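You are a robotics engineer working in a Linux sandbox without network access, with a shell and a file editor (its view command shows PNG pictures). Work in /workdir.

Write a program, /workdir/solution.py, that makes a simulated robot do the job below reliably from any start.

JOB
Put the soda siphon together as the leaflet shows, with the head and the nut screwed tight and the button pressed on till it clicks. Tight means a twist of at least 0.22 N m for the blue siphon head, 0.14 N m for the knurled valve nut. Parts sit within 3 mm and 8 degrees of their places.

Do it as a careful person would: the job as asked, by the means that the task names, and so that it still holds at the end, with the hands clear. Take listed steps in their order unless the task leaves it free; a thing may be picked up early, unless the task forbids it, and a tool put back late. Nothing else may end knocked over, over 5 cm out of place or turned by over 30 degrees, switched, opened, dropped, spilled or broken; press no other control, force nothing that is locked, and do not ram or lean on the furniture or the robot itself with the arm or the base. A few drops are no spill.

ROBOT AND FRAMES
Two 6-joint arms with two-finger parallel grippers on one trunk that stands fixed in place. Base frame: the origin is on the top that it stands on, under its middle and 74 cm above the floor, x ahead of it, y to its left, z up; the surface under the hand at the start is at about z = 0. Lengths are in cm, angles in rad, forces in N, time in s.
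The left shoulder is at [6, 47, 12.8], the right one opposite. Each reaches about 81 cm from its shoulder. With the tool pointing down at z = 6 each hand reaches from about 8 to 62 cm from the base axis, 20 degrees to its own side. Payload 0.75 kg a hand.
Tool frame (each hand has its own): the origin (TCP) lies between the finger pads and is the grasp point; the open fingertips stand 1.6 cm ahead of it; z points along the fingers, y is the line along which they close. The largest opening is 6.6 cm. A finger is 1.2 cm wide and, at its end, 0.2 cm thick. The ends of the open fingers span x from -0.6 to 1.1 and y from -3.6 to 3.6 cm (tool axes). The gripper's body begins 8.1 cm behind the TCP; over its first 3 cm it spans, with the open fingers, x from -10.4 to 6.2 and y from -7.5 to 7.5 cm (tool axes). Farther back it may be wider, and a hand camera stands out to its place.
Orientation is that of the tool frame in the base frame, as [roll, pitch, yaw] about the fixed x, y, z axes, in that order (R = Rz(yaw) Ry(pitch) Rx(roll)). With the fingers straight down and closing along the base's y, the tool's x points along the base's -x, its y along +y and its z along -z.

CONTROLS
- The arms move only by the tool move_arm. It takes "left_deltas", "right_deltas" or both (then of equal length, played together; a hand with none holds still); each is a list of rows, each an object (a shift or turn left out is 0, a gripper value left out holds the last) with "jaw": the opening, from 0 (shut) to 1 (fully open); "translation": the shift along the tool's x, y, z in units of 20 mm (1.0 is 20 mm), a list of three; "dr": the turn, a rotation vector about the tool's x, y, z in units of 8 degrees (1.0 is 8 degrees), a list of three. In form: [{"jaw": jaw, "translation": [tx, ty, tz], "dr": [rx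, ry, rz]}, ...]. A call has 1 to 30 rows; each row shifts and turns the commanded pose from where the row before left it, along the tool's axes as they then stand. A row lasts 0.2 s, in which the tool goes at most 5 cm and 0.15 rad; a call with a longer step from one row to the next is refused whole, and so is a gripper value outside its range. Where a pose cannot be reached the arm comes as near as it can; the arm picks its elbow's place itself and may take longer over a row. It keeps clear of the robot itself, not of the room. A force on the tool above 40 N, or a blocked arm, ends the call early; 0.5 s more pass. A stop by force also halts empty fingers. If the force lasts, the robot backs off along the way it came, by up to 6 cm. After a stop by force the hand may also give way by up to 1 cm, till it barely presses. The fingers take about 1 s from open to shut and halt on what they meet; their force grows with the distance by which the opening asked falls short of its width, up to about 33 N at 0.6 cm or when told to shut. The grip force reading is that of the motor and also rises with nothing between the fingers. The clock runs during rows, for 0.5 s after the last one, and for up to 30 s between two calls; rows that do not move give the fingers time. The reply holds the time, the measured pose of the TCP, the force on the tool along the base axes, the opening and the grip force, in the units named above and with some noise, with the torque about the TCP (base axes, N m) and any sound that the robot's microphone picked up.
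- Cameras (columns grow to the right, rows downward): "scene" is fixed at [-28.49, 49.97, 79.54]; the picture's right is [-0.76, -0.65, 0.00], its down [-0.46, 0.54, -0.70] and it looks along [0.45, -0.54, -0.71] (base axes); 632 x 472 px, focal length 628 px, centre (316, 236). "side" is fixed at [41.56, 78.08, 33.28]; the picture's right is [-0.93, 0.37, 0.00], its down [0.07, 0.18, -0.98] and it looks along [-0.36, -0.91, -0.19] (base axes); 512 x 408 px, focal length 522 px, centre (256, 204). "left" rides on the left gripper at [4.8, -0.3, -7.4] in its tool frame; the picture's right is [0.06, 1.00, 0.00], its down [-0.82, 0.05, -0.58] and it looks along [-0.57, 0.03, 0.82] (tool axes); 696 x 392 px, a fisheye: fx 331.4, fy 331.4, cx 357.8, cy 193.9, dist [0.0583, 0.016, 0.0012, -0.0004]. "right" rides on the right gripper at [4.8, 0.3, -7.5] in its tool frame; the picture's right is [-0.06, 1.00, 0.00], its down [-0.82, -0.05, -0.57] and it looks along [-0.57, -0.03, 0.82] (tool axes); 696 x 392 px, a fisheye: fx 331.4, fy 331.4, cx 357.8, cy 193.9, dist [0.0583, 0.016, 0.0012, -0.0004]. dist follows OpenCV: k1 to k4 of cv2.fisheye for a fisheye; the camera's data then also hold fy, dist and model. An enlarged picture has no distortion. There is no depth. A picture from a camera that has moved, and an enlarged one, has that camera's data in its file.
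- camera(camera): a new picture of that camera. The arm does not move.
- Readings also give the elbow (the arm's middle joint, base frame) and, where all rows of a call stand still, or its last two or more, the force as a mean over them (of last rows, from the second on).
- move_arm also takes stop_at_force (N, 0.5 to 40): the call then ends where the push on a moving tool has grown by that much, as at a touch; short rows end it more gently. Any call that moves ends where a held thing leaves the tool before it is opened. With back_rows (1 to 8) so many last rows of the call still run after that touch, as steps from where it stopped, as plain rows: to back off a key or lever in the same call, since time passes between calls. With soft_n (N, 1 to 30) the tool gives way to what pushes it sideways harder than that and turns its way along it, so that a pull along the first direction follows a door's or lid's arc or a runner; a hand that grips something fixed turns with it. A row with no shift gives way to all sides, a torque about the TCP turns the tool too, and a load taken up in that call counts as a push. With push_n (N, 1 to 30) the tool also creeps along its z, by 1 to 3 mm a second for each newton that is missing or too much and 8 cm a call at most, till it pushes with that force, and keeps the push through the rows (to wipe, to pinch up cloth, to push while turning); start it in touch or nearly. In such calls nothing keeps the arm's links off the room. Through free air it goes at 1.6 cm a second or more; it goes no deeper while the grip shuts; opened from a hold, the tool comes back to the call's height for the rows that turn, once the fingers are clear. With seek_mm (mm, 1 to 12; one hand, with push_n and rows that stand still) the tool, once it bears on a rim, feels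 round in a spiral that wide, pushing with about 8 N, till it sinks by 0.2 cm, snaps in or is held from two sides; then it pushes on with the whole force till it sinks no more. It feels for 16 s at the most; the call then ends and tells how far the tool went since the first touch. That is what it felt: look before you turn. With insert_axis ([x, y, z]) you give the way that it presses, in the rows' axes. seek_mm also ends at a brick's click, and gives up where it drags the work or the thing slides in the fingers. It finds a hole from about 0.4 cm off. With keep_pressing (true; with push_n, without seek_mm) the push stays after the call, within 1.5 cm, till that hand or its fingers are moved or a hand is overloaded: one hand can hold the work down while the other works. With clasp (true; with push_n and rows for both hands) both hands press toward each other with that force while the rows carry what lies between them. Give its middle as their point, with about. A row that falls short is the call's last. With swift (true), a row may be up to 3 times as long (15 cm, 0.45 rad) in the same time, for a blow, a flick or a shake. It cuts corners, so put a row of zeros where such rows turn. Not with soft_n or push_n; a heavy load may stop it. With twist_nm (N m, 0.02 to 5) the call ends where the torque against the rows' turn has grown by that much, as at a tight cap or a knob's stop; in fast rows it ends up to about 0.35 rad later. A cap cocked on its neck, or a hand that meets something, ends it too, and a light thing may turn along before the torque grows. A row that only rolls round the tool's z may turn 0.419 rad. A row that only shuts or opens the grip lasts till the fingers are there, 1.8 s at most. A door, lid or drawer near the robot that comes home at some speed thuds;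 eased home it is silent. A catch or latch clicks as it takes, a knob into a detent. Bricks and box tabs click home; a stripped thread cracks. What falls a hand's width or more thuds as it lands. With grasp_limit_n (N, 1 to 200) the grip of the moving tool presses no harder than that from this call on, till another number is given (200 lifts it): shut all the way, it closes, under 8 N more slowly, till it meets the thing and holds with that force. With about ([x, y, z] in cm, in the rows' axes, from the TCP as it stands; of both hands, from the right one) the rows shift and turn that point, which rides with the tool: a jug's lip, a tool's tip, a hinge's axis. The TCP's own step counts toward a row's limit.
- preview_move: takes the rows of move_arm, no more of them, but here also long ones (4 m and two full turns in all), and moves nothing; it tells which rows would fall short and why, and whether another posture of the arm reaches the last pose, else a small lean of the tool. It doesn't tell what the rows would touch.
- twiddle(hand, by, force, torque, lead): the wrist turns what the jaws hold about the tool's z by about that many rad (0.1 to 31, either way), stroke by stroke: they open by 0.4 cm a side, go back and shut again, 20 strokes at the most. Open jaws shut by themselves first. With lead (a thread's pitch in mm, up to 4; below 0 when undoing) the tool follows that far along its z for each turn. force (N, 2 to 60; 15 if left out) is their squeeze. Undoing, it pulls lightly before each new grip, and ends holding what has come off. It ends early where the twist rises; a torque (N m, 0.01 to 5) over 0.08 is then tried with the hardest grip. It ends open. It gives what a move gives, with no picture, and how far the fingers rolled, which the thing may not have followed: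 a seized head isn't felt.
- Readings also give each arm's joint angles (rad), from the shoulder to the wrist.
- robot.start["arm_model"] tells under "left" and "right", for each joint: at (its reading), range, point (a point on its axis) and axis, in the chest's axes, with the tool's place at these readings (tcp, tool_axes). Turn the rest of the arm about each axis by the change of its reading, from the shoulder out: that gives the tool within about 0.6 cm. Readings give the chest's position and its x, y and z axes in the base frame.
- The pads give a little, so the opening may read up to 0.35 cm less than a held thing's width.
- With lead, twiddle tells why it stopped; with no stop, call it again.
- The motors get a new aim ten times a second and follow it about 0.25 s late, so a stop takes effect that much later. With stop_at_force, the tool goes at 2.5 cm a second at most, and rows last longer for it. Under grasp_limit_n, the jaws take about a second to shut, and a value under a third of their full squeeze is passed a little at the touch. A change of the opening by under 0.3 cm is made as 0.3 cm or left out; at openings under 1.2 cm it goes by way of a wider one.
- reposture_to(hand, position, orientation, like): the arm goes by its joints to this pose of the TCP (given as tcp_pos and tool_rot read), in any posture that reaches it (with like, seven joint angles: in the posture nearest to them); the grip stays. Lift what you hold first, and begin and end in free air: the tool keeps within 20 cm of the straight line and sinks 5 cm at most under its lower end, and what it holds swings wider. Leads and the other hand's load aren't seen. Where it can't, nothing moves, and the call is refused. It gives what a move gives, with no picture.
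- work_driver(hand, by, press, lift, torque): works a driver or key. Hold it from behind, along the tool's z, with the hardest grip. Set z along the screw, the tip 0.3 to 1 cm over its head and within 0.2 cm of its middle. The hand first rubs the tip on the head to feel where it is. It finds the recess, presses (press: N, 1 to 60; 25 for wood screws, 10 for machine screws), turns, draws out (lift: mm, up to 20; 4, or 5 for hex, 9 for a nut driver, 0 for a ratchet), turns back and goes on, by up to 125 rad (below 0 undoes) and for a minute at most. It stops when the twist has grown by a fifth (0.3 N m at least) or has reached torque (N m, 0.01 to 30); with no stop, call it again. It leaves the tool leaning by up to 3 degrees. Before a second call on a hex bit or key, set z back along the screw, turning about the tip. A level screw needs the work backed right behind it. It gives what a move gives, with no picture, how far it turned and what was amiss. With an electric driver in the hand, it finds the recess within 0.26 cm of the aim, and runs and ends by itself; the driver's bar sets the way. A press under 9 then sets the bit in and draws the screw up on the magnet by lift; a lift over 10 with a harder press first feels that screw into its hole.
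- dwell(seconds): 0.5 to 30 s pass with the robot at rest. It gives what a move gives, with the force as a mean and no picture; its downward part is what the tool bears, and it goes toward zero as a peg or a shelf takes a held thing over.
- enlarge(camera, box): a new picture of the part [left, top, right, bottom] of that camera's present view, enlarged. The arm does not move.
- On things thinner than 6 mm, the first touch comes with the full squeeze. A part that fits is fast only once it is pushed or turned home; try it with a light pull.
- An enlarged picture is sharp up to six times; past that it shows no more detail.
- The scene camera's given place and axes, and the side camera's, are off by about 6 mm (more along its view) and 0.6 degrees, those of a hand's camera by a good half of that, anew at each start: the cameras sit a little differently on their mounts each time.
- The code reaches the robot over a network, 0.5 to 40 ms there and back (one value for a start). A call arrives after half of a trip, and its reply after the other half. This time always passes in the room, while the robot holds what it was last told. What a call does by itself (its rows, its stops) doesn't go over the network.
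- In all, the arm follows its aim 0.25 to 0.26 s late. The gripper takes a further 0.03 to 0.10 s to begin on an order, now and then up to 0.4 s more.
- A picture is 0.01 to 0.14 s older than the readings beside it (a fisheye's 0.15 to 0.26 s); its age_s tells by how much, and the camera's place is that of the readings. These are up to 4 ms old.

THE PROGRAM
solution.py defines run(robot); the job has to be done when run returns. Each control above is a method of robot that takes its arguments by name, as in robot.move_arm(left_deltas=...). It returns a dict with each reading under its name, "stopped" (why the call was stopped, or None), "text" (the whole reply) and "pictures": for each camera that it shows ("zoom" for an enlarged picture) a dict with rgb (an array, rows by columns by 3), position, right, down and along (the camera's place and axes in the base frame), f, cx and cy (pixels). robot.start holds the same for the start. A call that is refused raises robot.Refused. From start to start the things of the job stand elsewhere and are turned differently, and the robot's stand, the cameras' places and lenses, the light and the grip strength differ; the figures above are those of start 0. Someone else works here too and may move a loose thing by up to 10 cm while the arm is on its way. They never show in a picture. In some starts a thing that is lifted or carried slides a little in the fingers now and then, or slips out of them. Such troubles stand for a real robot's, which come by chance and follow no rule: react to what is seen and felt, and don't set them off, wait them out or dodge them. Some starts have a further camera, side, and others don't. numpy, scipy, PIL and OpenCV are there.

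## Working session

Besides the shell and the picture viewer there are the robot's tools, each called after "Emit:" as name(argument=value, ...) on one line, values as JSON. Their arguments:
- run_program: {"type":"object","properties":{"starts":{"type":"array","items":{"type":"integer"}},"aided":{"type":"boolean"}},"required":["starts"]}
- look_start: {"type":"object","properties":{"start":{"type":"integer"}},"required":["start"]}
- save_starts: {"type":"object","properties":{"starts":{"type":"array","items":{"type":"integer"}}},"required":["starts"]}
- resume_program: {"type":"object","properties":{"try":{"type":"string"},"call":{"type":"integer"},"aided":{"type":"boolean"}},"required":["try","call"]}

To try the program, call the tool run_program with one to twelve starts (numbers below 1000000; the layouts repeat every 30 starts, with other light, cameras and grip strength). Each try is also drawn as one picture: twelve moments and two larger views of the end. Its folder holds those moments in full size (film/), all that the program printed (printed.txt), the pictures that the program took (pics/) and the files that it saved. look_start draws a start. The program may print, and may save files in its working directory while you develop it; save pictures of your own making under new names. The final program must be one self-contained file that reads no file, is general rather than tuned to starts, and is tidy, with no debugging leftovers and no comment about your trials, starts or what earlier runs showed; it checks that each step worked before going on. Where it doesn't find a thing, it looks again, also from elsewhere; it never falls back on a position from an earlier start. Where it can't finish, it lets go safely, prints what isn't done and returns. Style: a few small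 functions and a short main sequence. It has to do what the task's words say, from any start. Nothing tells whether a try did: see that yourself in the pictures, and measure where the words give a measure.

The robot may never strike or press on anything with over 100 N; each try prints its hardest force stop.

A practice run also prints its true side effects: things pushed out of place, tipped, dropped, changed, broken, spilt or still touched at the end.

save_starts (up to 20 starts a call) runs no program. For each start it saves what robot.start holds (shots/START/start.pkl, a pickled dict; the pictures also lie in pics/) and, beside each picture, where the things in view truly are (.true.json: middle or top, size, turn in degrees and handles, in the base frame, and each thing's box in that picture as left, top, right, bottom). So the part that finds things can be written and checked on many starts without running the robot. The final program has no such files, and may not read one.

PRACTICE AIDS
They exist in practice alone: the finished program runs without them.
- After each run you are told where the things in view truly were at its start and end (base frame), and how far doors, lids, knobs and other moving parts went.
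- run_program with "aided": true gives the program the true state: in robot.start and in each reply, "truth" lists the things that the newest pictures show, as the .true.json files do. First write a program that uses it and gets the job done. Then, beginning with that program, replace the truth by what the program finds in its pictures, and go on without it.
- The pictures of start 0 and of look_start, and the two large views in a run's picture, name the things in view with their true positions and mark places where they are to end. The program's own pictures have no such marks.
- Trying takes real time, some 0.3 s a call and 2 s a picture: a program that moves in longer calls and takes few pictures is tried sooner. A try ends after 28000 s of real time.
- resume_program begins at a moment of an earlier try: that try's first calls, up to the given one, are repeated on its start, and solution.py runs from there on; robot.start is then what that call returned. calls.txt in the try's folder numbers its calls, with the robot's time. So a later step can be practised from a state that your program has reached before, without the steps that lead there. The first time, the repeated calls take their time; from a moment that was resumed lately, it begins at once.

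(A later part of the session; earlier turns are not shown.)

```bash
cd /workdir && cat src/08_handling.py
```

```text
# ---------------------------------------------------------------- looking, picking up and putting down

SEATS = {"bottle": 0.0, "tube": 1.5, "seal": 17.95, "head": 16.0, "pin": 20.2, "nut": 21.4, "button": 23.87}
GRIP_HEIGHT = {"bottle": 16.2, "tube": 17.45, "seal": 0.72, "head": 1.35, "pin": 3.7, "nut": 1.1, "button": 0.95}
GRIP_WIDTH = {"bottle": 3.5, "tube": 1.2, "seal": 2.6, "head": 4.8, "pin": 0.6, "nut": 3.1, "button": 2.6}
PADS = np.array([0.0, 0.0, 1.0])  # where a part is gripped, tool frame
BLOCK_TOP = 4.0
IN_BLOCK = {"tube": 0.4, "pin": BLOCK_TOP}  # heights at which these stand in their block
LYING = {"tube": (1.51, 0.5), "seal": (1.57, 1.5), "head": (1.83, 3.1), "pin": (1.57, 0.56), "nut": (1.57, 1.56),
         "button": (1.57, 1.3)}  # tilt, and height of the underside's middle
TABLE = Plan(0.5, (-10, -42), (46, 42))
COLOURS = {"tube": "pale", "seal": "red", "head": "blue", "pin": "brass", "nut": "pale", "button": "red"}


class Bench:
    """The two arms, and what is known of the things on the table."""

    def __init__(self, robot):
        self.arms = [Arm(robot, side) for side in SHOULDER]
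        self.main, self.helper = self.arms
        self.fixtures = np.vstack([MAST, PLINTHS])
        self.parts = {}
        self.spout = None  # the way it points, once the head is on
        self.rise = 0.0  # how much higher than it should be the main hand feels the stack
        self.slack = 0.0  # by how much the things are taken to be larger
        self.misses = []  # the last grips that came to nothing: side, place, tool's axes

    def other(self, arm):
        return self.arms[1 - self.arms.index(arm)]

    def imagined(self, without=None, slack=0.0):
        """A copy to plan with, that lacks a part or takes all things to be larger."""
        trial = copy.copy(self)
        trial.parts = {name: part for name, part in self.parts.items() if name != without}
        trial.slack += slack
        return trial

    def balls(self, without=None):
        balls = [part.balls() for name, part in self.parts.items() if name != without]
        return np.vstack([self.fixtures, *balls]) + [0, 0, 0, self.slack]

    def back_off(self, arm):
        """Takes a hand straight out from among things: up with a part in it, otherwise back along the fingers."""
        (p, R), balls = forward(arm.side, arm.goal), self.balls()
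        if clearance(arm, arm.goal, balls, arm.held) < 0.3:
            ends = p + np.arange(22)[:, None] * (-R[:, 2] if arm.held is None else UP)
            gaps = [clearance(arm, inverse(arm.side, end, R), balls, arm.held) for end in ends]
            arm.line(ends[np.argmax(np.minimum(gaps, 1.0))], speed=6)

    def move(self, arm, p, R, speed):
        self.back_off(arm)
        arm.follow(route(arm, p, R, np.vstack([self.balls(), arm_balls(self.other(arm))]), speed) or [arm.goal])

    def park(self, arm):
        if np.abs(arm.goal - PARK).max() > 0.01:
            self.move(arm, *forward(arm.side, PARK), 14)

    def travel(self, arm, p, R, speed=14):
        self.park(self.other(arm))
        self.move(arm, p, R, speed)
        arm.reposture(arm.aim)


def sweep(arm, aside):
    """Pictures of the table from high up, with the joints in widely different postures."""
    views = []
    for q in SURVEY + [aside, 0, 0, 0, 0, 0]:
        arm.follow(arm.swing_path(arm.goal, q))
        arm.send([arm.aim])
        views.append(arm.look())
    arm.follow(arm.swing_path(arm.goal, PARK))
    learn_colours(arm, views)
    return views


def locate(bench, views):
    """Notes roughly where all things are; tells whether the views show them all. The pin shares a block with the
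    tube, and blue right by the head is not the bottle's foot."""
    bench.parts, bench.fixtures = {}, np.vstack([MAST, PLINTHS, leaflet_balls(views)])
    for name, looks in LOOKS.items():
        places = [place for place in open_places(bench, views, name, looks, TABLE)
                  if (name != "pin" or apart(place, bench.parts["tube"].p) < 8.5)
                  and (name != "bottle" or apart(place, bench.parts["head"].p) > 8.0)]
        if not places:
            return False
        bench.parts[name] = Part(name, at_height(places[0], IN_BLOCK.get(name, 0.0)))
    bench.fixtures = np.vstack([bench.fixtures, block_balls(bench.parts["tube"].p, bench.parts["pin"].p)])
    return True


def survey(bench):
    """Calibrates both arms, finds all things roughly, and makes the arm nearer to the dip tube the main one."""
    views = []
    for arm in bench.arms:
        arm.reposture(arm.aim)
        arm.follow(arm.swing_path(arm.goal, PARK))
    for aside in (0.0, -0.12, -0.24):
        views += [view for arm in bench.arms for view in sweep(arm, aside)]
        if calibrate(bench.arms, views) and locate(bench, views):
            bench.main, bench.helper = sorted(bench.arms, key=lambda arm: apart(SHOULDER[arm.side], bench.parts["tube"].p))
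            bench.main.wall, bench.helper.wall = np.inf, table_end(views, bench.helper.side)
            return
    raise Trouble("the things on the table can't be made out")


def open_places(bench, views, name, looks, plan):
    """The likeliest places of a part where nothing else stands, and something bears it; the best first."""
    others = [(part.middle, part.shape.radius + SHAPES[name].radius) for part in bench.parts.values() if part.name != name]

    def solid(point, share):
        return point[2] < 0 or np.any(np.linalg.norm(bench.fixtures[:, :3] - point, axis=1) < share * bench.fixtures[:, 3])

    return [place for place, likeness in likely_places(views, looks, plan, 6)
            if likeness > 0.01 and all(apart(place, middle) > 0.8 * room for middle, room in others)
            and solid(place - UP, 1.2) and not solid(place + UP, 0.8)]


def resting_poses(part, place):
    """The ways in which a part may stand or lie at a place; the first is the usual one."""
    name, on_block = part.name, part.name in IN_BLOCK and place[2] > 3
    if on_block or name != "tube":
        yield Part(name, at_height(place, IN_BLOCK[name] if on_block else 0.0), layers=part.layers)
    if name in ("nut", "button"):
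        yield Part(name, at_height(place, part.height), -UP)
    if name in LYING and not (on_block and name == "tube"):
        tilt, z = LYING[name]
        for heading in np.arange(12) * np.pi / 6:
            axis = about_z(heading) @ about_y(tilt) @ UP
            foot = place - (0.92 if name == "tube" else 0.42) * part.height * axis
            yield Part(name, at_height(foot, z + BLOCK_TOP * on_block), axis)


def focus(part):
    """The point to enlarge round, and how widely."""
    if part.name in ("bottle", "tube"):
        return part.at(part.height - 1.5), 7.0
    return part.middle, 2.5 + 1.3 * max(part.height, 2 * part.shape.radius)


def refit(view, part, blockers, shift=0.5, swivel=0.1):
    """Fits a part that rests somewhere near where it is thought to."""
    freedom = loose([shift, shift, 0.1], [0.03, 0.03, swivel]) if part.lying else loose([shift, shift, 0.04])
    return fit(view, part, freedom, blockers, focus(part)[0])


def confirmed(view, part, least_quality):
    """Whether a fitted part is really there, by its edges and its colour."""
    if part.quality < least_quality or part.name not in COLOURS:
        return part.quality >= least_quality
    inside = [part.at(z) + 0.7 * r * circle(part.axis, 6) for r, z in part.shape.corners if r > 0]
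    tinted = np.dstack([colour(view, COLOURS[part.name]), np.ones(view.rgb.shape[:2], np.float32)])
    tint, shown = view.sample(tinted, np.array(inside)).sum(axis=(0, 1))
    return tint > 0.35 * shown


def find_spout(view, part):
    """The way the head's spout points: that in which the picture is the most like steel."""
    ways = circle(part.axis, 72)
    lines = np.array([part.spout_line(way) for way in ways])
    steel = view.sample(colour(view, "pale") * view.arm.unhidden, lines).mean(axis=1) * (lines[..., 2].min(axis=1) > 0)
    return ways[np.argmax(ndimage.gaussian_filter1d(steel, 1.5, mode="wrap"))]


def viewpoint(bench, point, wanted_distance, wanted_swivel):
    """A hand and a pose from which it looks down on a point, as nearly as wanted as there is room for. A hand with
    a part in it does the looking itself, and keeps that part above the point."""
    options, balls = [], bench.balls()
    arms = [arm for arm in bench.arms if arm.held is not None] or bench.arms
    for arm, swivel, lean, distance in itertools.product(arms, np.arange(-3, 4) * 0.8, (0, -0.4, 0.4), (11, 16, 22)):
        R = pointing(bearing(point - SHOULDER[arm.side]) + swivel, lean)
        p = point - R @ [-0.2 * distance, 0, distance]
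        sight = segment_distance(balls[:, :3], p + R @ [4.8, 0, -7.4], point) - balls[:, 3]
        hidden = (sight < 1.5) & (np.hypot(*(balls[:, :2] - point[:2]).T) > 5)
        low = arm.held is not None and arm.held.moved(R, p).lowest < point[2] + 3
        if not low and not hidden.any() and clearance(arm, posture(arm.side, p, R), balls) > 2:
            effort = (abs(swivel - wanted_swivel) / 2 + abs(distance - wanted_distance) / 10 + 2 * abs(lean)
                      + max(apart(point, SHOULDER[arm.side]) - 45, 0) / 5 + 0.5 * (arm is bench.helper))
            options.append((effort, arm, p, R))
    return min(options, key=lambda option: option[0])[1:] if options else None


def identify(bench, view, guesses):
    """The best of the guesses at a part, fitted to a view; None unless it is really there, clear of the other parts."""
    others = [part for name, part in bench.parts.items() if name != guesses[0].name]
    fits = [refit(view, guess, [Fingers(view.arm), *others], 0.7, 0.2) for guess in guesses]
    log("find", guesses[0].name, P.n, guesses[0].p, [(float(round(f.quality, 2)), float(round(f.tilt, 1))) for f in sorted(fits, key=lambda f: -f.quality)[:3]])
    best = max(fits, key=lambda part: part.quality + 0.05 * (part.tilt < 0.5))
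    taken = any(np.linalg.norm(other.middle - best.middle) < 1.0 for other in others)
    return best if confirmed(view, best, 0.5 if best.lying else 0.4) and not taken else None


def look_for(bench, name, point):
    """Looks closely at a point and round about it; returns the part as it stands or lies there, or None."""
    for wanted in ((11, 0.0), (22, 1.6), (16, -1.6)):
        standpoint = viewpoint(bench, point, *wanted)
        if standpoint is None:
            break
        arm = standpoint[0]
        bench.travel(*standpoint)
        wide, places = arm.look(), [point]
        for z in (BLOCK_TOP, 0.0) if name == "pin" else (0.0,):
            places += open_places(bench, [wide], name, CLOSE_LOOKS[name], Plan(0.4, point[:2] - 14, point[:2] + 14, z))[:2]
        for place in places:
            guesses = list(resting_poses(bench.parts[name], place))
            part = identify(bench, arm.zoom(*focus(guesses[0])), guesses)
            if part:
                log("found", name, part.p, part.axis, round(part.quality, 2), terr(part))
                if "head" in part.layers:
                    bench.spout = find_spout(wide, part)
                    part.spout = bench.spout if name == "head" else None
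                return part
    return None


def overview(bench):
    """New pictures of the whole table, by the empty hands, from above the highest stack."""
    views = []
    for arm, q in itertools.product(bench.arms, SURVEY):
        if arm.held is None:
            bench.travel(arm, *stance_pose(arm.side, raised(arm.side, stance(arm.side, *forward(arm.side, q)), 31)))
            views.append(arm.look())
    return views


def search_points(bench, name):
    """Where to look for a part: at its last place, and then wherever new pictures of the whole table suggest."""
    yield focus(bench.parts[name])[0]
    for place in open_places(bench, overview(bench), name, FALLEN_LOOKS[name], TABLE)[:3]:
        yield focus(next(resting_poses(bench.parts[name], place)))[0]


def find(bench, name):
    """Notes where a part is now, and returns it."""
    for point in search_points(bench, name):
        part = look_for(bench, name, point)
        if part is not None:
            bench.parts[name] = part
            return part
    raise Trouble(f"the {name} is not to be found")


def grip_pose(part, heading, lean=0.0, lower=0.0):
    """The tool's pose for taking a part, if need be that much nearer to its foot than usual."""
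    R, point = pointing(heading, lean), part.at(GRIP_HEIGHT[part.name] - lower)
    dip = 0.6 * np.cos(lean) + max(0.85 * np.sin(lean), -0.6 * np.sin(lean))  # of the fingertips below that point
    z = max(point[2] + (dip - 0.6) * (part.tilt < 0.5), BLOCK_TOP * (part.lowest > 3) + dip + 0.12)
    return at_height(point, z) - R @ PADS, R


def righting_leans(part):
    """As far as the tool can lean either way at a part on the table."""
    return (-0.72, 0.92) if part.name == "head" else (-0.7, 0.85)


def standoff(part):
    """From how far back along the fingers a part is approached."""
    return 8.5 if part.name == "head" else 5.0


def lift(part):
    """How far a part is raised to get it off the table or out of its block."""
    return (6.5 if part.name == "tube" else 3.0) * UP


def best_heading(bench, arm, part, lean, lower=0.0):
    """The heading in which the arm best takes a part at this lean; None if there is no room for any."""
    outward, balls, options = bearing(part.p - SHOULDER[arm.side]), bench.balls(without=part.name), []
    if part.lying:
        headings = [bearing(part.axis) + turn for turn in (0, np.pi)
                    if lean not in righting_leans(part) or lean * np.cos(turn) < 0]
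    else:
        headings = [heading for heading in outward + np.arange(-18, 19) * np.pi / 20
                    if part.spout is None or abs(pointing(heading)[:, 1] @ part.spout) < 0.4]
    for heading in headings:
        p, R = grip_pose(part, heading, lean, lower)
        gap = np.inf
        for shift in (0, 3 * UP, -standoff(part) / 2 * R[:, 2], -standoff(part) * R[:, 2]):
            if gap > 0.35:
                gap = min(gap, clearance(arm, posture(arm.side, p + shift, R, part.name == "bottle"), balls))
        missed = any(side == arm.side and apart(place, p) < 1 and np.abs(axes - R).max() < 0.25 for side, place, axes in bench.misses)
        if gap > 0.35 and not missed:
            options.append((min(gap, 2.5) - 0.3 * abs(wrap(heading - outward)), heading))
    return max(options)[1] if options else None


def in_hand(part, p, R):
    return part.moved(R.T, -R.T @ p)


def upright_lean(held):
    """The lean of the tool at which the part in it is upright."""
    return np.arctan2(-held.axis[0], -held.axis[2])


def grip(arm, part, p, R):
    arm.line(p, R, speed=4)
    arm.settle(0.1, 3)
    if arm.push > 3:  # the fingertips bear on something, which would hold them back
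        arm.line(arm.pose[0] + 0.08 * UP, speed=4)
    show(arm, "at grip")
    arm.squeeze = 12 if part.name == "seal" else 200
    if abs(arm.jaws(0) - GRIP_WIDTH[part.name]) > 0.45:
        raise Trouble(f"the fingers missed the {part.name}")
    show(arm, "gripped")
    held = in_hand(part, *arm.pose)
    arm.held = held.moved(np.eye(3), [0, -held.at(held.polar(PADS)[1])[1], 0])


def pick(bench, arm, name, heading, lean, lower=0.0):
    """Takes a part up, looking at it again on the way down."""
    part = seen = bench.parts[name]
    p, R = grip_pose(part, heading, lean, lower)
    bench.travel(arm, p - standoff(part) * R[:, 2], R)
    for last in (False, True):
        point, span = focus(seen)
        view = arm.zoom(point - lower * seen.axis, span)
        seen = refit(view, seen.moved(np.eye(3), (part.p - seen.p) * UP), [Fingers(arm)], 0.4)
        log("pick", name, P.n, arm.side, round(heading, 2), lean, seen.p, seen.p - part.p, round(seen.quality, 2), terr(seen))
        if not confirmed(view, seen, 0.3 if name == "bottle" else 0.4):
            raise Trouble(f"the {name} is no longer where it was")
        swivel = wrap(bearing(seen.axis) - bearing(part.axis)) if part.lying else 0
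        p, R = grip_pose(seen, heading + swivel, lean, lower)
        if not last:
            arm.line(p - standoff(part) / 2 * R[:, 2], R, speed=6)
            arm.send([arm.aim])
    bench.misses = bench.misses[-1:] + [(arm.side, p, R)]
    grip(arm, seen, p, R)
    bench.misses = []
    arm.load, arm.source = 5.5 if name == "bottle" else 0.0, (bench.parts.pop(name).moved(np.eye(3), seen.p - part.p), R)
    arm.line(p + lift(part), speed=4)
    show(arm, "lifted")


def let_go(arm, back):
    """Opens the hand where it is, and draws it back along the fingers."""
    arm.ease_off()
    arm.held = None
    arm.jaws(OPEN)
    p, R = arm.pose
    arm.line(p - back * R[:, 2])


def settled(part):
    """The part as it comes to rest when let go on the table."""
    spout = None if part.spout is None else unit(part.spout * [1, 1, 0])
    return part if part.tilt > 0.5 else Part(part.name, at_height(part.p, IN_BLOCK.get(part.name, 0.0)), UP, part.layers, spout)


def put(bench, arm, p, R):
    held = arm.held
    bench.travel(arm, p + lift(held), R, speed=10)
    arm.line(p + 0.5 * UP, speed=4)
    arm.load = 0.0
    arm.press(7, p[2] - 0.1)
    show(arm, "put")
    bench.parts[held.name] = settled(arm.carried)
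    let_go(arm, standoff(held))


def put_back(bench, arm):
    part, R = arm.source
    put(bench, arm, part.p - R @ arm.held.p, R)


def holds(part):
    """The ways to take a part to move it: the tool's lean and, for a fallen tube, how far down its shaft."""
    if part.tilt < 0.5:
        return [(lean,) for lean in (0, 0.3, -0.3, 0.55, -0.55)]
    leans = righting_leans(part) + (0, 0.35, -0.35, 0.65, -0.65) * part.lying
    return [(lean,) for lean in leans] + [(0, 8.0), (0, 15.5)] * (part.name == "tube")


def fitting_holds(part):
    """The ways to take a part to fit it. The parts from the block are not stood up on the table first."""
    if part.tilt < 0.5:
        return [(0,)]
    return [righting_leans(part)[1:]] if part.name in IN_BLOCK else []


def takeable(bench, part, arms, ways):
    return any(best_heading(bench, arm, part, *hold) is not None for hold in ways for arm in arms)


def accessible(bench, part):
    """Whether some hand gets at a part; a part that stands in the block is left to the main hand."""
    if part.name in IN_BLOCK and not part.lying:
        return takeable(bench, part, [bench.main], fitting_holds(part))
    return takeable(bench, part, bench.arms, holds(part))


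def within_reach(bench, bottle):
    """Whether the main hand can work and turn over the bottle."""
    farthest = 41 if "tube" in bottle.layers else 35
    return 25 < apart(bottle.p, SHOULDER[bench.main.side]) < farthest and apart(bottle.p, (-3, 0)) > 16.5


def ready(bench, part):
    """Whether the main arm can take a part to fit it. The bottle has to be within reach instead,
    and to leave room for each other part to be taken when its turn comes."""
    if part.name != "bottle":
        return takeable(bench, part, [bench.main], fitting_holds(part))
    if not within_reach(bench, part):
        return False
    trial = bench.imagined()
    stack = trial.parts["bottle"] = Part("bottle", part.p, layers=part.layers)
    for name in [name for name in SEATS if name in trial.parts][1:]:
        if not accessible(trial, trial.parts[name]) and accessible(trial.imagined(without="bottle"), trial.parts[name]):
            return False
        stack.layers[trial.parts.pop(name).name] = SEATS[name]
    return True


def unreadiness(bench, part):
    """0 for a part that is ready, or can be stood up, with room to spare; 0.4 if just so; otherwise 1."""
    rightable = part.lying and part.name not in IN_BLOCK
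    for slack, grade in ((1.0, 0.0), (0.25, 0.4)):
        trial = bench.imagined(slack=slack)
        if ready(trial, part) or rightable and takeable(trial, part, bench.arms, holds(part)[:2]):
            return grade
    return 1.0


def spot_faults(bench, part, spots):
    """How ill each spot suits a part: by crowding, by lying off the main arm's best range, and by being far."""
    balls = bench.balls(without=part.name)
    balls = balls[balls[:, 2] - balls[:, 3] < 6]
    room = (np.linalg.norm(spots[:, None, :2] - balls[:, :2], axis=-1) - balls[:, 3]).min(axis=1)
    reach, way, middle = (np.linalg.norm((spots - point)[:, :2], axis=1)
                          for point in (SHOULDER[bench.main.side], part.p, [17, 0, 0]))
    if part.name == "bottle":
        faults = np.maximum(11 - room, 0) + np.maximum(np.abs(reach - 31) - 3, 0) + 0.6 * np.maximum(19 - middle, 0)
        return faults + 0.05 * way + 100 * (room < 6.3)
    needed = 6.5 if part.name == "head" else 4.0
    return np.maximum(needed + 3 - room, 0) + np.maximum(np.abs(reach - 38) - 10, 0) + 0.2 * way + 100 * (room < needed)


def setting_poses(bench, arm, held, spot, lean):
    """The poses in which the arm has room to set what it holds down on a spot, at this lean."""
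    balls, long = bench.balls(without=held.name), held if held.name == "tube" else None
    for swivel in sorted(np.arange(-5, 6) * 0.5, key=abs):
        R = pointing(bearing(spot - SHOULDER[arm.side]) + swivel, lean)
        turned = held.moved(R, 0)
        p = at_height(spot - turned.middle, -turned.lowest)
        if all(clearance(arm, posture(arm.side, p + shift, R, held.name == "bottle"), balls, long) > 1
               for shift in (0, 3 * UP, -standoff(held) * R[:, 2])):
            yield p, R


def best_move(bench, part):
    """The best way to set a part down so that it is ready, or nearer to being so: the arm, its grip and last pose."""
    spots = Plan(1.5, (2, -36), (28, 37)).grid.reshape(-1, 3)
    faults, best, tested = spot_faults(bench, part, spots), (np.inf,), {}
    for hold, arm in itertools.product(holds(part), bench.arms):
        heading, lean = best_heading(bench, arm, part, *hold), hold[0]
        if heading is None:
            continue
        pose = grip_pose(part, heading, *hold)
        held, gap = in_hand(part, *pose), clearance(arm, posture(arm.side, *pose), bench.balls(without=part.name))
        end_lean = np.clip(upright_lean(held), *righting_leans(part))
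        lying = abs(end_lean - upright_lean(held)) > 0.25 or part.name in IN_BLOCK
        reach = np.linalg.norm((spots - SHOULDER[arm.side])[:, :2], axis=1)
        costs = faults + np.maximum(reach - 47, 0) + 3 * abs(lean) + 6 * max(1.2 - gap, 0) + 40 * lying
        for k in np.argsort(costs)[:150]:
            if costs[k] >= best[0]:
                break
            for p, R in itertools.islice(setting_poses(bench, arm, held, spots[k], lean if lying and part.lying else end_lean), 1 + 10 * lying):
                if lying or (k, lying) not in tested:
                    tested[k, lying] = unreadiness(bench, settled(held.moved(R, p)))
                cost = costs[k] + tested[k, lying] * (20 + 20 * (apart(spots[k], part.middle) < 5))
                best = min(best, (cost, arm, (heading, *hold), (p, R)), key=lambda move: move[0])
    if len(best) == 1:
        raise Trouble(f"neither arm has room to move the {part.name}")
    return best[1:]


def shift(bench, part):
    """Moves a part to a better place. Where no hand gets at it, moves what is in the way, or else cuts it fine."""
    if not accessible(bench, part):
        obstacles = [other for name, other in bench.parts.items()
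                     if other is not part and name not in IN_BLOCK and "head" not in list(other.layers)[1:]
                     and accessible(bench.imagined(without=name), part) and accessible(bench, other)]
        if obstacles:
            part = find(bench, obstacles[-1].name)
    arm, hold, pose = best_move(bench if accessible(bench, part) else bench.imagined(slack=-0.7), part)
    log("move", part.name, arm.side, hold, pose[0], stance(arm.side, *pose))
    pick(bench, arm, part.name, *hold)
    put(bench, arm, *pose)


def bring(bench, name):
    """Finds a part, and moves it till it stands ready for the main arm."""
    for attempt in range(5):
        part = find(bench, name)
        if name != "bottle":
            done = ready(bench, part)
        else:
            done = within_reach(bench, part) if attempt else unreadiness(bench, part) == 0
        if done:
            return part
        shift(bench, part)
    raise Trouble(f"the {name} can't be brought to the main arm")


def fetch(bench, name):
    part = bring(bench, name)
    hold = fitting_holds(part)[0]
    pick(bench, bench.main, name, best_heading(bench, bench.main, part, *hold), *hold)
```

```bash
cd /workdir && cat src/09_fitting.py src/10_main.py
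```

```text
# ---------------------------------------------------------------- fitting the parts onto the bottle

SIGHT_OFFSETS = {"tube": (0.0, 1.5), "head": (2.9, 3.0), "pin": (1.8, 2.5)}  # how far short of and above the stack
ENTERED = {"tube": 1.85, "seal": 19.0, "head": 17.2, "pin": 20.55, "nut": 22.25, "button": 24.8}  # once lower than this
RESTS = dict(SEATS, seal=18.5, head=16.9, nut=21.87, button=24.0)  # where a part rests before it is screwed or pressed home
THREADS = {"head": (0.3, 0.22), "nut": (0.15, 0.14)}  # pitch, and twist in N m
TAMPING = {"tube": (16.4, 1.8, (8, 16)), "seal": (0.9, 1.8, (16, 22, 28)), "head": (6.6, 1.6, (6,)), "nut": (1.7, 1.4, (6,)),
           "button": (1.65, 0.8, (14, 20, 25, 29))}  # height of the face to press on, opening, forces to try
TIPS = np.array([0.2, 0.0, 1.6])


def carrying_pose(held, point, heading):
    """The tool's pose that has the part in it upright, with the middle of its underside at a point."""
    R = pointing(heading, upright_lean(held))
    return point - R @ held.p, R


def measure_stack(bench, blockers):
    """Notes where the top of the stack is, as the main hand sees it from close by."""
    stack = bench.parts["bottle"]
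    seen = refit(bench.main.zoom(*focus(stack)), stack, blockers)
    log("stack", P.n, seen.p, seen.p - stack.p, round(seen.quality, 2), terr(seen), [(k, round(v, 2), P.truth[k]["foot_top_z"][0], P.truth[k]["tilt"]) for k, v in list(stack.layers.items())[-1:]], P.truth["bottle"]["yaw"])
    if seen.quality < 0.3:
        find(bench, "bottle")
        raise Trouble("the bottle has been moved")
    stack.p = at_height(seen.p, bench.rise)


def leaning(held):
    return abs(upright_lean(held)) > 0.35


def sighting_pose(held, stack, heading):
    """Near the top of the stack, to one side so that the part and the fingers don't hide it from the camera."""
    short, above = (-2.0 - 0.28 * held.height, 1.5) if leaning(held) else SIGHT_OFFSETS.get(held.name, (2.8, 3.0))
    return carrying_pose(held, stack.top + above * UP - short * pointing(heading)[:, 0], heading)


def fitting_heading(bench):
    """The heading in which the main hand sets its part on; a screw part starts with the wrist wound back."""
    arm, stack, held = bench.main, bench.parts["bottle"], bench.main.held
    for swivel in (2.7, 2.4, 2.1, 1.8, 1.5) * (held.name in THREADS) + (0.4, 0.9, -0.9, 1.4, -1.4, 1.9, -1.9, 2.4, -2.4):
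        heading = bearing(stack.p - SHOULDER[arm.side]) + swivel
        poses = [carrying_pose(held, point, heading) for point in (stack.top + UP, stack.at(SEATS[held.name]))]
        if all(clearance(arm, posture(arm.side, *pose), bench.balls(without="bottle")) > 0.5
               for pose in (sighting_pose(held, stack, heading), *poses)):
            return heading
    raise Trouble(f"the main arm can't hold the {held.name} over the bottle")


def measure_held(arm):
    """Notes how the part lies in the hand; it may have slid there."""
    (p, R), part, fingers = arm.pose, arm.carried, Fingers(arm)
    view = arm.zoom(part.middle, 3 + part.height * 0.7 + part.shape.radius)
    if part.name == "seal":
        fingers.opening = 2 * part.shape.radius - 0.15
        view.unsquash(p, R[:, 1], arm.opening / fingers.opening)
    swing = 0.04 if part.name in IN_BLOCK else 0.015
    steady, slid = (fit(view, part, loose(shift, tilt, R), [fingers], p + R @ PADS)
                    for shift, tilt in (([0.2, 0.08, 0.12], [0.015, swing, 0]), ([0.4, 0.08, 0.5], [0.03, 0.2, 0])))
    part = slid if slid.quality > max(steady.quality + 0.12, 0.52) else steady
    log("held", part.name, P.n, in_hand(part, p, R).p, in_hand(part, p, R).axis, "was", arm.held.p, arm.held.axis, round(steady.quality, 2), round(slid.quality, 2), terr(part))
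    if part.quality < 0.4:
        raise Trouble(f"the {part.name} is not to be seen in the hand")
    arm.held = in_hand(part, p, R)


def sight(bench, heading):
    """Brings the part in the main hand near the top of the stack, and measures both from that one standpoint."""
    arm = bench.main
    bench.travel(arm, *sighting_pose(arm.held, bench.parts["bottle"], heading), speed=10)
    measure_held(arm)
    measure_stack(bench, [Fingers(arm), arm.carried])


def carried_level(bench):
    """How high over the bottle's foot the main hand has its part."""
    return bench.main.carried.p[2] - bench.rise


def twist(arm, angle, push):
    """Turns the part in the hand clockwise about its axis, along its thread, while pushing on it with this force."""
    (p, R), path = forward(arm.side, arm.goal), [arm.goal]
    p = at_height(p, arm.pose[0][2])
    pivot = p + R @ (arm.held.p * [1, 0, 1])
    pitch = THREADS[arm.held.name][0] if arm.held.name in THREADS else 0.0
    for a in np.linspace(0, angle, int(angle / 0.14) + 2)[1:]:
        T = about_z(-a)
        path.append(inverse(arm.side, pivot + T @ (p - pivot) - pitch * a / (2 * np.pi) * UP, T @ R, path[-1]))
    arm.bear_down(push, path[1:])
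    log(f"[{P.n}] twist {angle:.2f} {arm.carried.p} j5 {arm.q[5]:.2f} tilt {np.degrees(np.arccos(-arm.pose[1][2, 2])):.1f} push {push} F {arm.reply[arm.side + '_force']} M {arm.torque:.2f} lag {10.4 * HANDED[arm.side] * (arm.goal[5] - arm.q[5]):.2f} o {arm.opening}")


def lower(bench, point, heading):
    """Lowers the part in the main hand from over a point, with a twist where it catches; tells whether it went in."""
    arm, name = bench.main, bench.main.held.name
    push = 6 if name == "seal" else 8

    def bears(level):
        return arm.press(push, carrying_pose(arm.held, at_height(point, level), heading)[0][2])

    arm.line(*carrying_pose(arm.held, point + 0.6 * UP, heading), speed=4)
    arm.settle(0.06, 4)
    show(arm, "above")
    if name == "tube" and not bears(point[2] - 1.0):
        arm.line(*carrying_pose(arm.held, at_height(point, SEATS[name] + 1.0), heading), speed=5)
    for angle in [0] if leaning(arm.held) else [0.4, 0.4, 0]:
        if not bears(SEATS[name] - 0.8):
            raise Trouble(f"the {name} finds nothing under it")
        log("bears at %.2f" % arm.carried.p[2], P.truth[name]["foot_top_z"], P.truth[name]["tilt"], T(name) - T("bottle"))
        if carried_level(bench) < ENTERED[name]:
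            return True
        if angle:
            twist(arm, angle, 7)
    return False


def mate(bench):
    """Sets the part in the main hand into or onto the stack, and tries a little to the side if it catches. The seal
    is not lifted again: it clings to the tube and would pull that out."""
    arm, stack, name = bench.main, bench.parts["bottle"], bench.main.held.name
    heading, ways = fitting_heading(bench), circle(UP, 8)
    for offset in (0 * UP, *0.15 * ways[[0, 4, 2, 6]], *0.27 * ways[[1, 5, 3, 7]]):
        sight(bench, heading)
        point = stack.top + offset
        if name == "seal":
            stack.layers[name] = RESTS[name]
        if lower(bench, point, heading) or name == "seal":
            stack.layers[name] = carried_level(bench) if name == "seal" else RESTS[name]
            if name in THREADS:
                stroke(bench, name, [])
            return unhand(bench)
        arm.ease_off()
    raise Trouble(f"the {name} does not go on")


def unhand(bench):
    """Lets go of the part on the stack, and notes where that has left the stack and the spout."""
    arm, stack = bench.main, bench.parts["bottle"]
    stack.p = at_height(arm.carried.p, bench.rise)
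    if arm.held.name == "head":
        bench.spout = unit(arm.carried.spout * [1, 1, 0])
    let_go(arm, stack.height + 4 - arm.pose[0][2])


def look_down(bench, heading):
    """Brings the empty main hand over the stack, and measures where the stack stands."""
    arm, stack = bench.main, bench.parts["bottle"]
    name = list(stack.layers)[-1]
    top = Part(name, stack.at(stack.layers[name]))
    p, R = grip_pose(top, heading)
    bench.travel(arm, at_height(p, max(p[2] + 5, stack.height + 3)), R)
    measure_stack(bench, [Fingers(arm)])


def stroke(bench, name, twists):
    """Screws the part in the main hand on as far as the wrist turns; tells whether it is tight. Near the end, an
    ever firmer push keeps the bottle from turning along. `twists` gathers the readings of all strokes."""
    arm, layers, (pitch, tight) = bench.main, bench.parts["bottle"].layers, THREADS[name]
    arm.ease_off()
    while (room := 2.85 - HANDED[arm.side] * arm.goal[5]) > 0.1 and carried_level(bench) > layers[name] - 0.55:
        drag = np.median([0.08] + [reading for reading in twists if reading < 0.15])
        hard = sum(reading > drag + 0.1 for reading in twists)
        free = layers[name] - SEATS[name] > 0.5 * pitch
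        angle = min(room, 1.25 if free else 0.2 if twists and twists[-1] > drag + 0.1 else 0.4)
        twist(arm, angle, 8 if free else min(3 + 50 * tight + 1.5 * hard, 21))
        layers[name] = max(layers[name] - pitch * angle / (2 * np.pi), SEATS[name])
        twists.append(arm.torque)
        if arm.torque - drag > tight + 0.07 and not free:
            return True
    return False


def tighten(bench, name):
    """Grips a screw part anew and turns it, till it is tight."""
    arm, stack, twists = bench.main, bench.parts["bottle"], []
    for _ in range(8):
        headings = bearing(stack.p - SHOULDER[arm.side]) + np.arange(2.75, 0, -0.1)
        heading = next(h for h in headings if name != "head" or abs(pointing(h)[:, 1] @ bench.spout) < 0.45)
        look_down(bench, heading)
        part = Part(name, stack.at(stack.layers[name]), spout=bench.spout if name == "head" else None)
        grip(arm, part, *grip_pose(part, heading))
        tight = stroke(bench, name, twists)
        unhand(bench)
        if tight:
            stack.layers[name] = SEATS[name]
            return
    raise Trouble(f"the {name} does not get tight")


def tamp(bench, name):
    """Presses on the top part with the fingertips, and checks by their height, and the button's click, that it is
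    home. The height at which they feel it is the reference for the next part."""
    arm, stack, (face, width, forces) = bench.main, bench.parts["bottle"], TAMPING[name]
    heading, tolerance = bearing(stack.p - SHOULDER[arm.side]) + 0.4, 0.45 if name == "tube" else 0.25
    look_down(bench, heading)
    R, level = pointing(heading), stack.at(SEATS[name] + face)[2] + TIPS[2]
    arm.line(stack.at(stack.layers[name] + face + 1.4) - R @ TIPS, R, width=width)
    arm.settle(0.08, 3)
    touches = arm.press(7, level - 0.6)
    for force in forces:
        if touches:
            arm.shove(force)
        proud = arm.pose[0][2] - level
        home = abs(proud) < tolerance and (name != "button" or "snap" in arm.heard)
        log("tamp", name, "miss %.2f" % proud, P.truth[name]["foot_top_z"], P.truth[name]["tilt"], T(name) - T("bottle"), "rise %.2f" % bench.rise)
        if home:
            break
    arm.ease_off()
    arm.line(arm.pose[0] + 3.5 * UP)
    arm.jaws(OPEN)
    if proud < -0.5 and name not in THREADS:
        bench.parts[name] = Part(name, at_height(stack.p, 0))
        del stack.layers[name]
    if not home:
        raise Trouble(f"the {name} is not home")
    stack.layers[name] = SEATS[name]
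    bench.rise += proud * (1.0 if name == "tube" else 0.5)


def install(bench, name):
    """Does a step of the leaflet. The first is to stand the bottle within easy reach."""
    if name == "bottle":
        if not bench.parts["head"].quality:
            find(bench, "head")
        bring(bench, name)
    if name not in bench.parts["bottle"].layers:
        if bench.main.held is None:
            fetch(bench, name)
        checkpoint(bench, name + "_held")
        bench.main.heard = ""
        mate(bench)
        checkpoint(bench, name + "_on")
    if name in THREADS:
        tighten(bench, name)
    if name in TAMPING:
        tamp(bench, name)


def free(bench, arm):
    """Empties a hand: notes where a part was lost, leaves one on the stack, or puts it back."""
    stack = bench.parts.get("bottle")
    if arm.held is not None and arm.jaws(0) < 0.25:
        lost, arm.held = arm.carried, None
        if stack is not None and apart(lost.p, stack.p) < 0.4 and lost.p[2] < stack.height + 1:
            stack.layers.setdefault(lost.name, RESTS[lost.name])
        else:
            bench.parts[lost.name] = settled(lost)
    if arm.held is None:
        if arm.opening < OPEN - 0.3:
            let_go(arm, 0.0)
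    elif stack is not None and arm.held.name in stack.layers:
        unhand(bench)
    else:
        put_back(bench, arm)


def recover(bench):
    """Frees the hands after a mishap; a part from the block is kept while it can still be fitted."""
    for arm in bench.arms:
        keep = arm is bench.main and arm.held is not None and arm.held.name in IN_BLOCK and arm.opening > 0.25
        if not keep or not within_reach(bench, bench.parts["bottle"]):
            free(bench, arm)
    stack = bench.parts["bottle"]
    if "head" not in stack.layers and not within_reach(bench, stack):
        bring(bench, "bottle")


def persist(bench, name):
    """Fits a part, and tries again after a mishap; tells whether that worked."""
    for attempt in range(8):
        try:
            if attempt:
                recover(bench)
            checkpoint(bench, name + str(attempt))
            install(bench, name)
            return True
        except Trouble as trouble:
            print(trouble)
            log("TROUBLE", P.n, trouble, {k: (v["centre"], v["tilt"]) for k, v in P.truth.items()})
    return False




# ---------------------------------------------------------------- the job

def stand_down(bench):
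    """Sets down what a hand still holds, and takes both hands away."""
    for arm in bench.arms:
        try:
            free(bench, arm)
            bench.park(arm)
        except Trouble as trouble:
            print(trouble)


def run(robot):
    bench, undone = Bench(robot), list(SEATS)
    try:
        survey(bench)
        while undone and persist(bench, undone[0]):
            del undone[0]
    except Trouble as trouble:
        print(trouble)
    stand_down(bench)
    print("Not done: " + ", ".join(undone) if undone else "The siphon is put together.")
```

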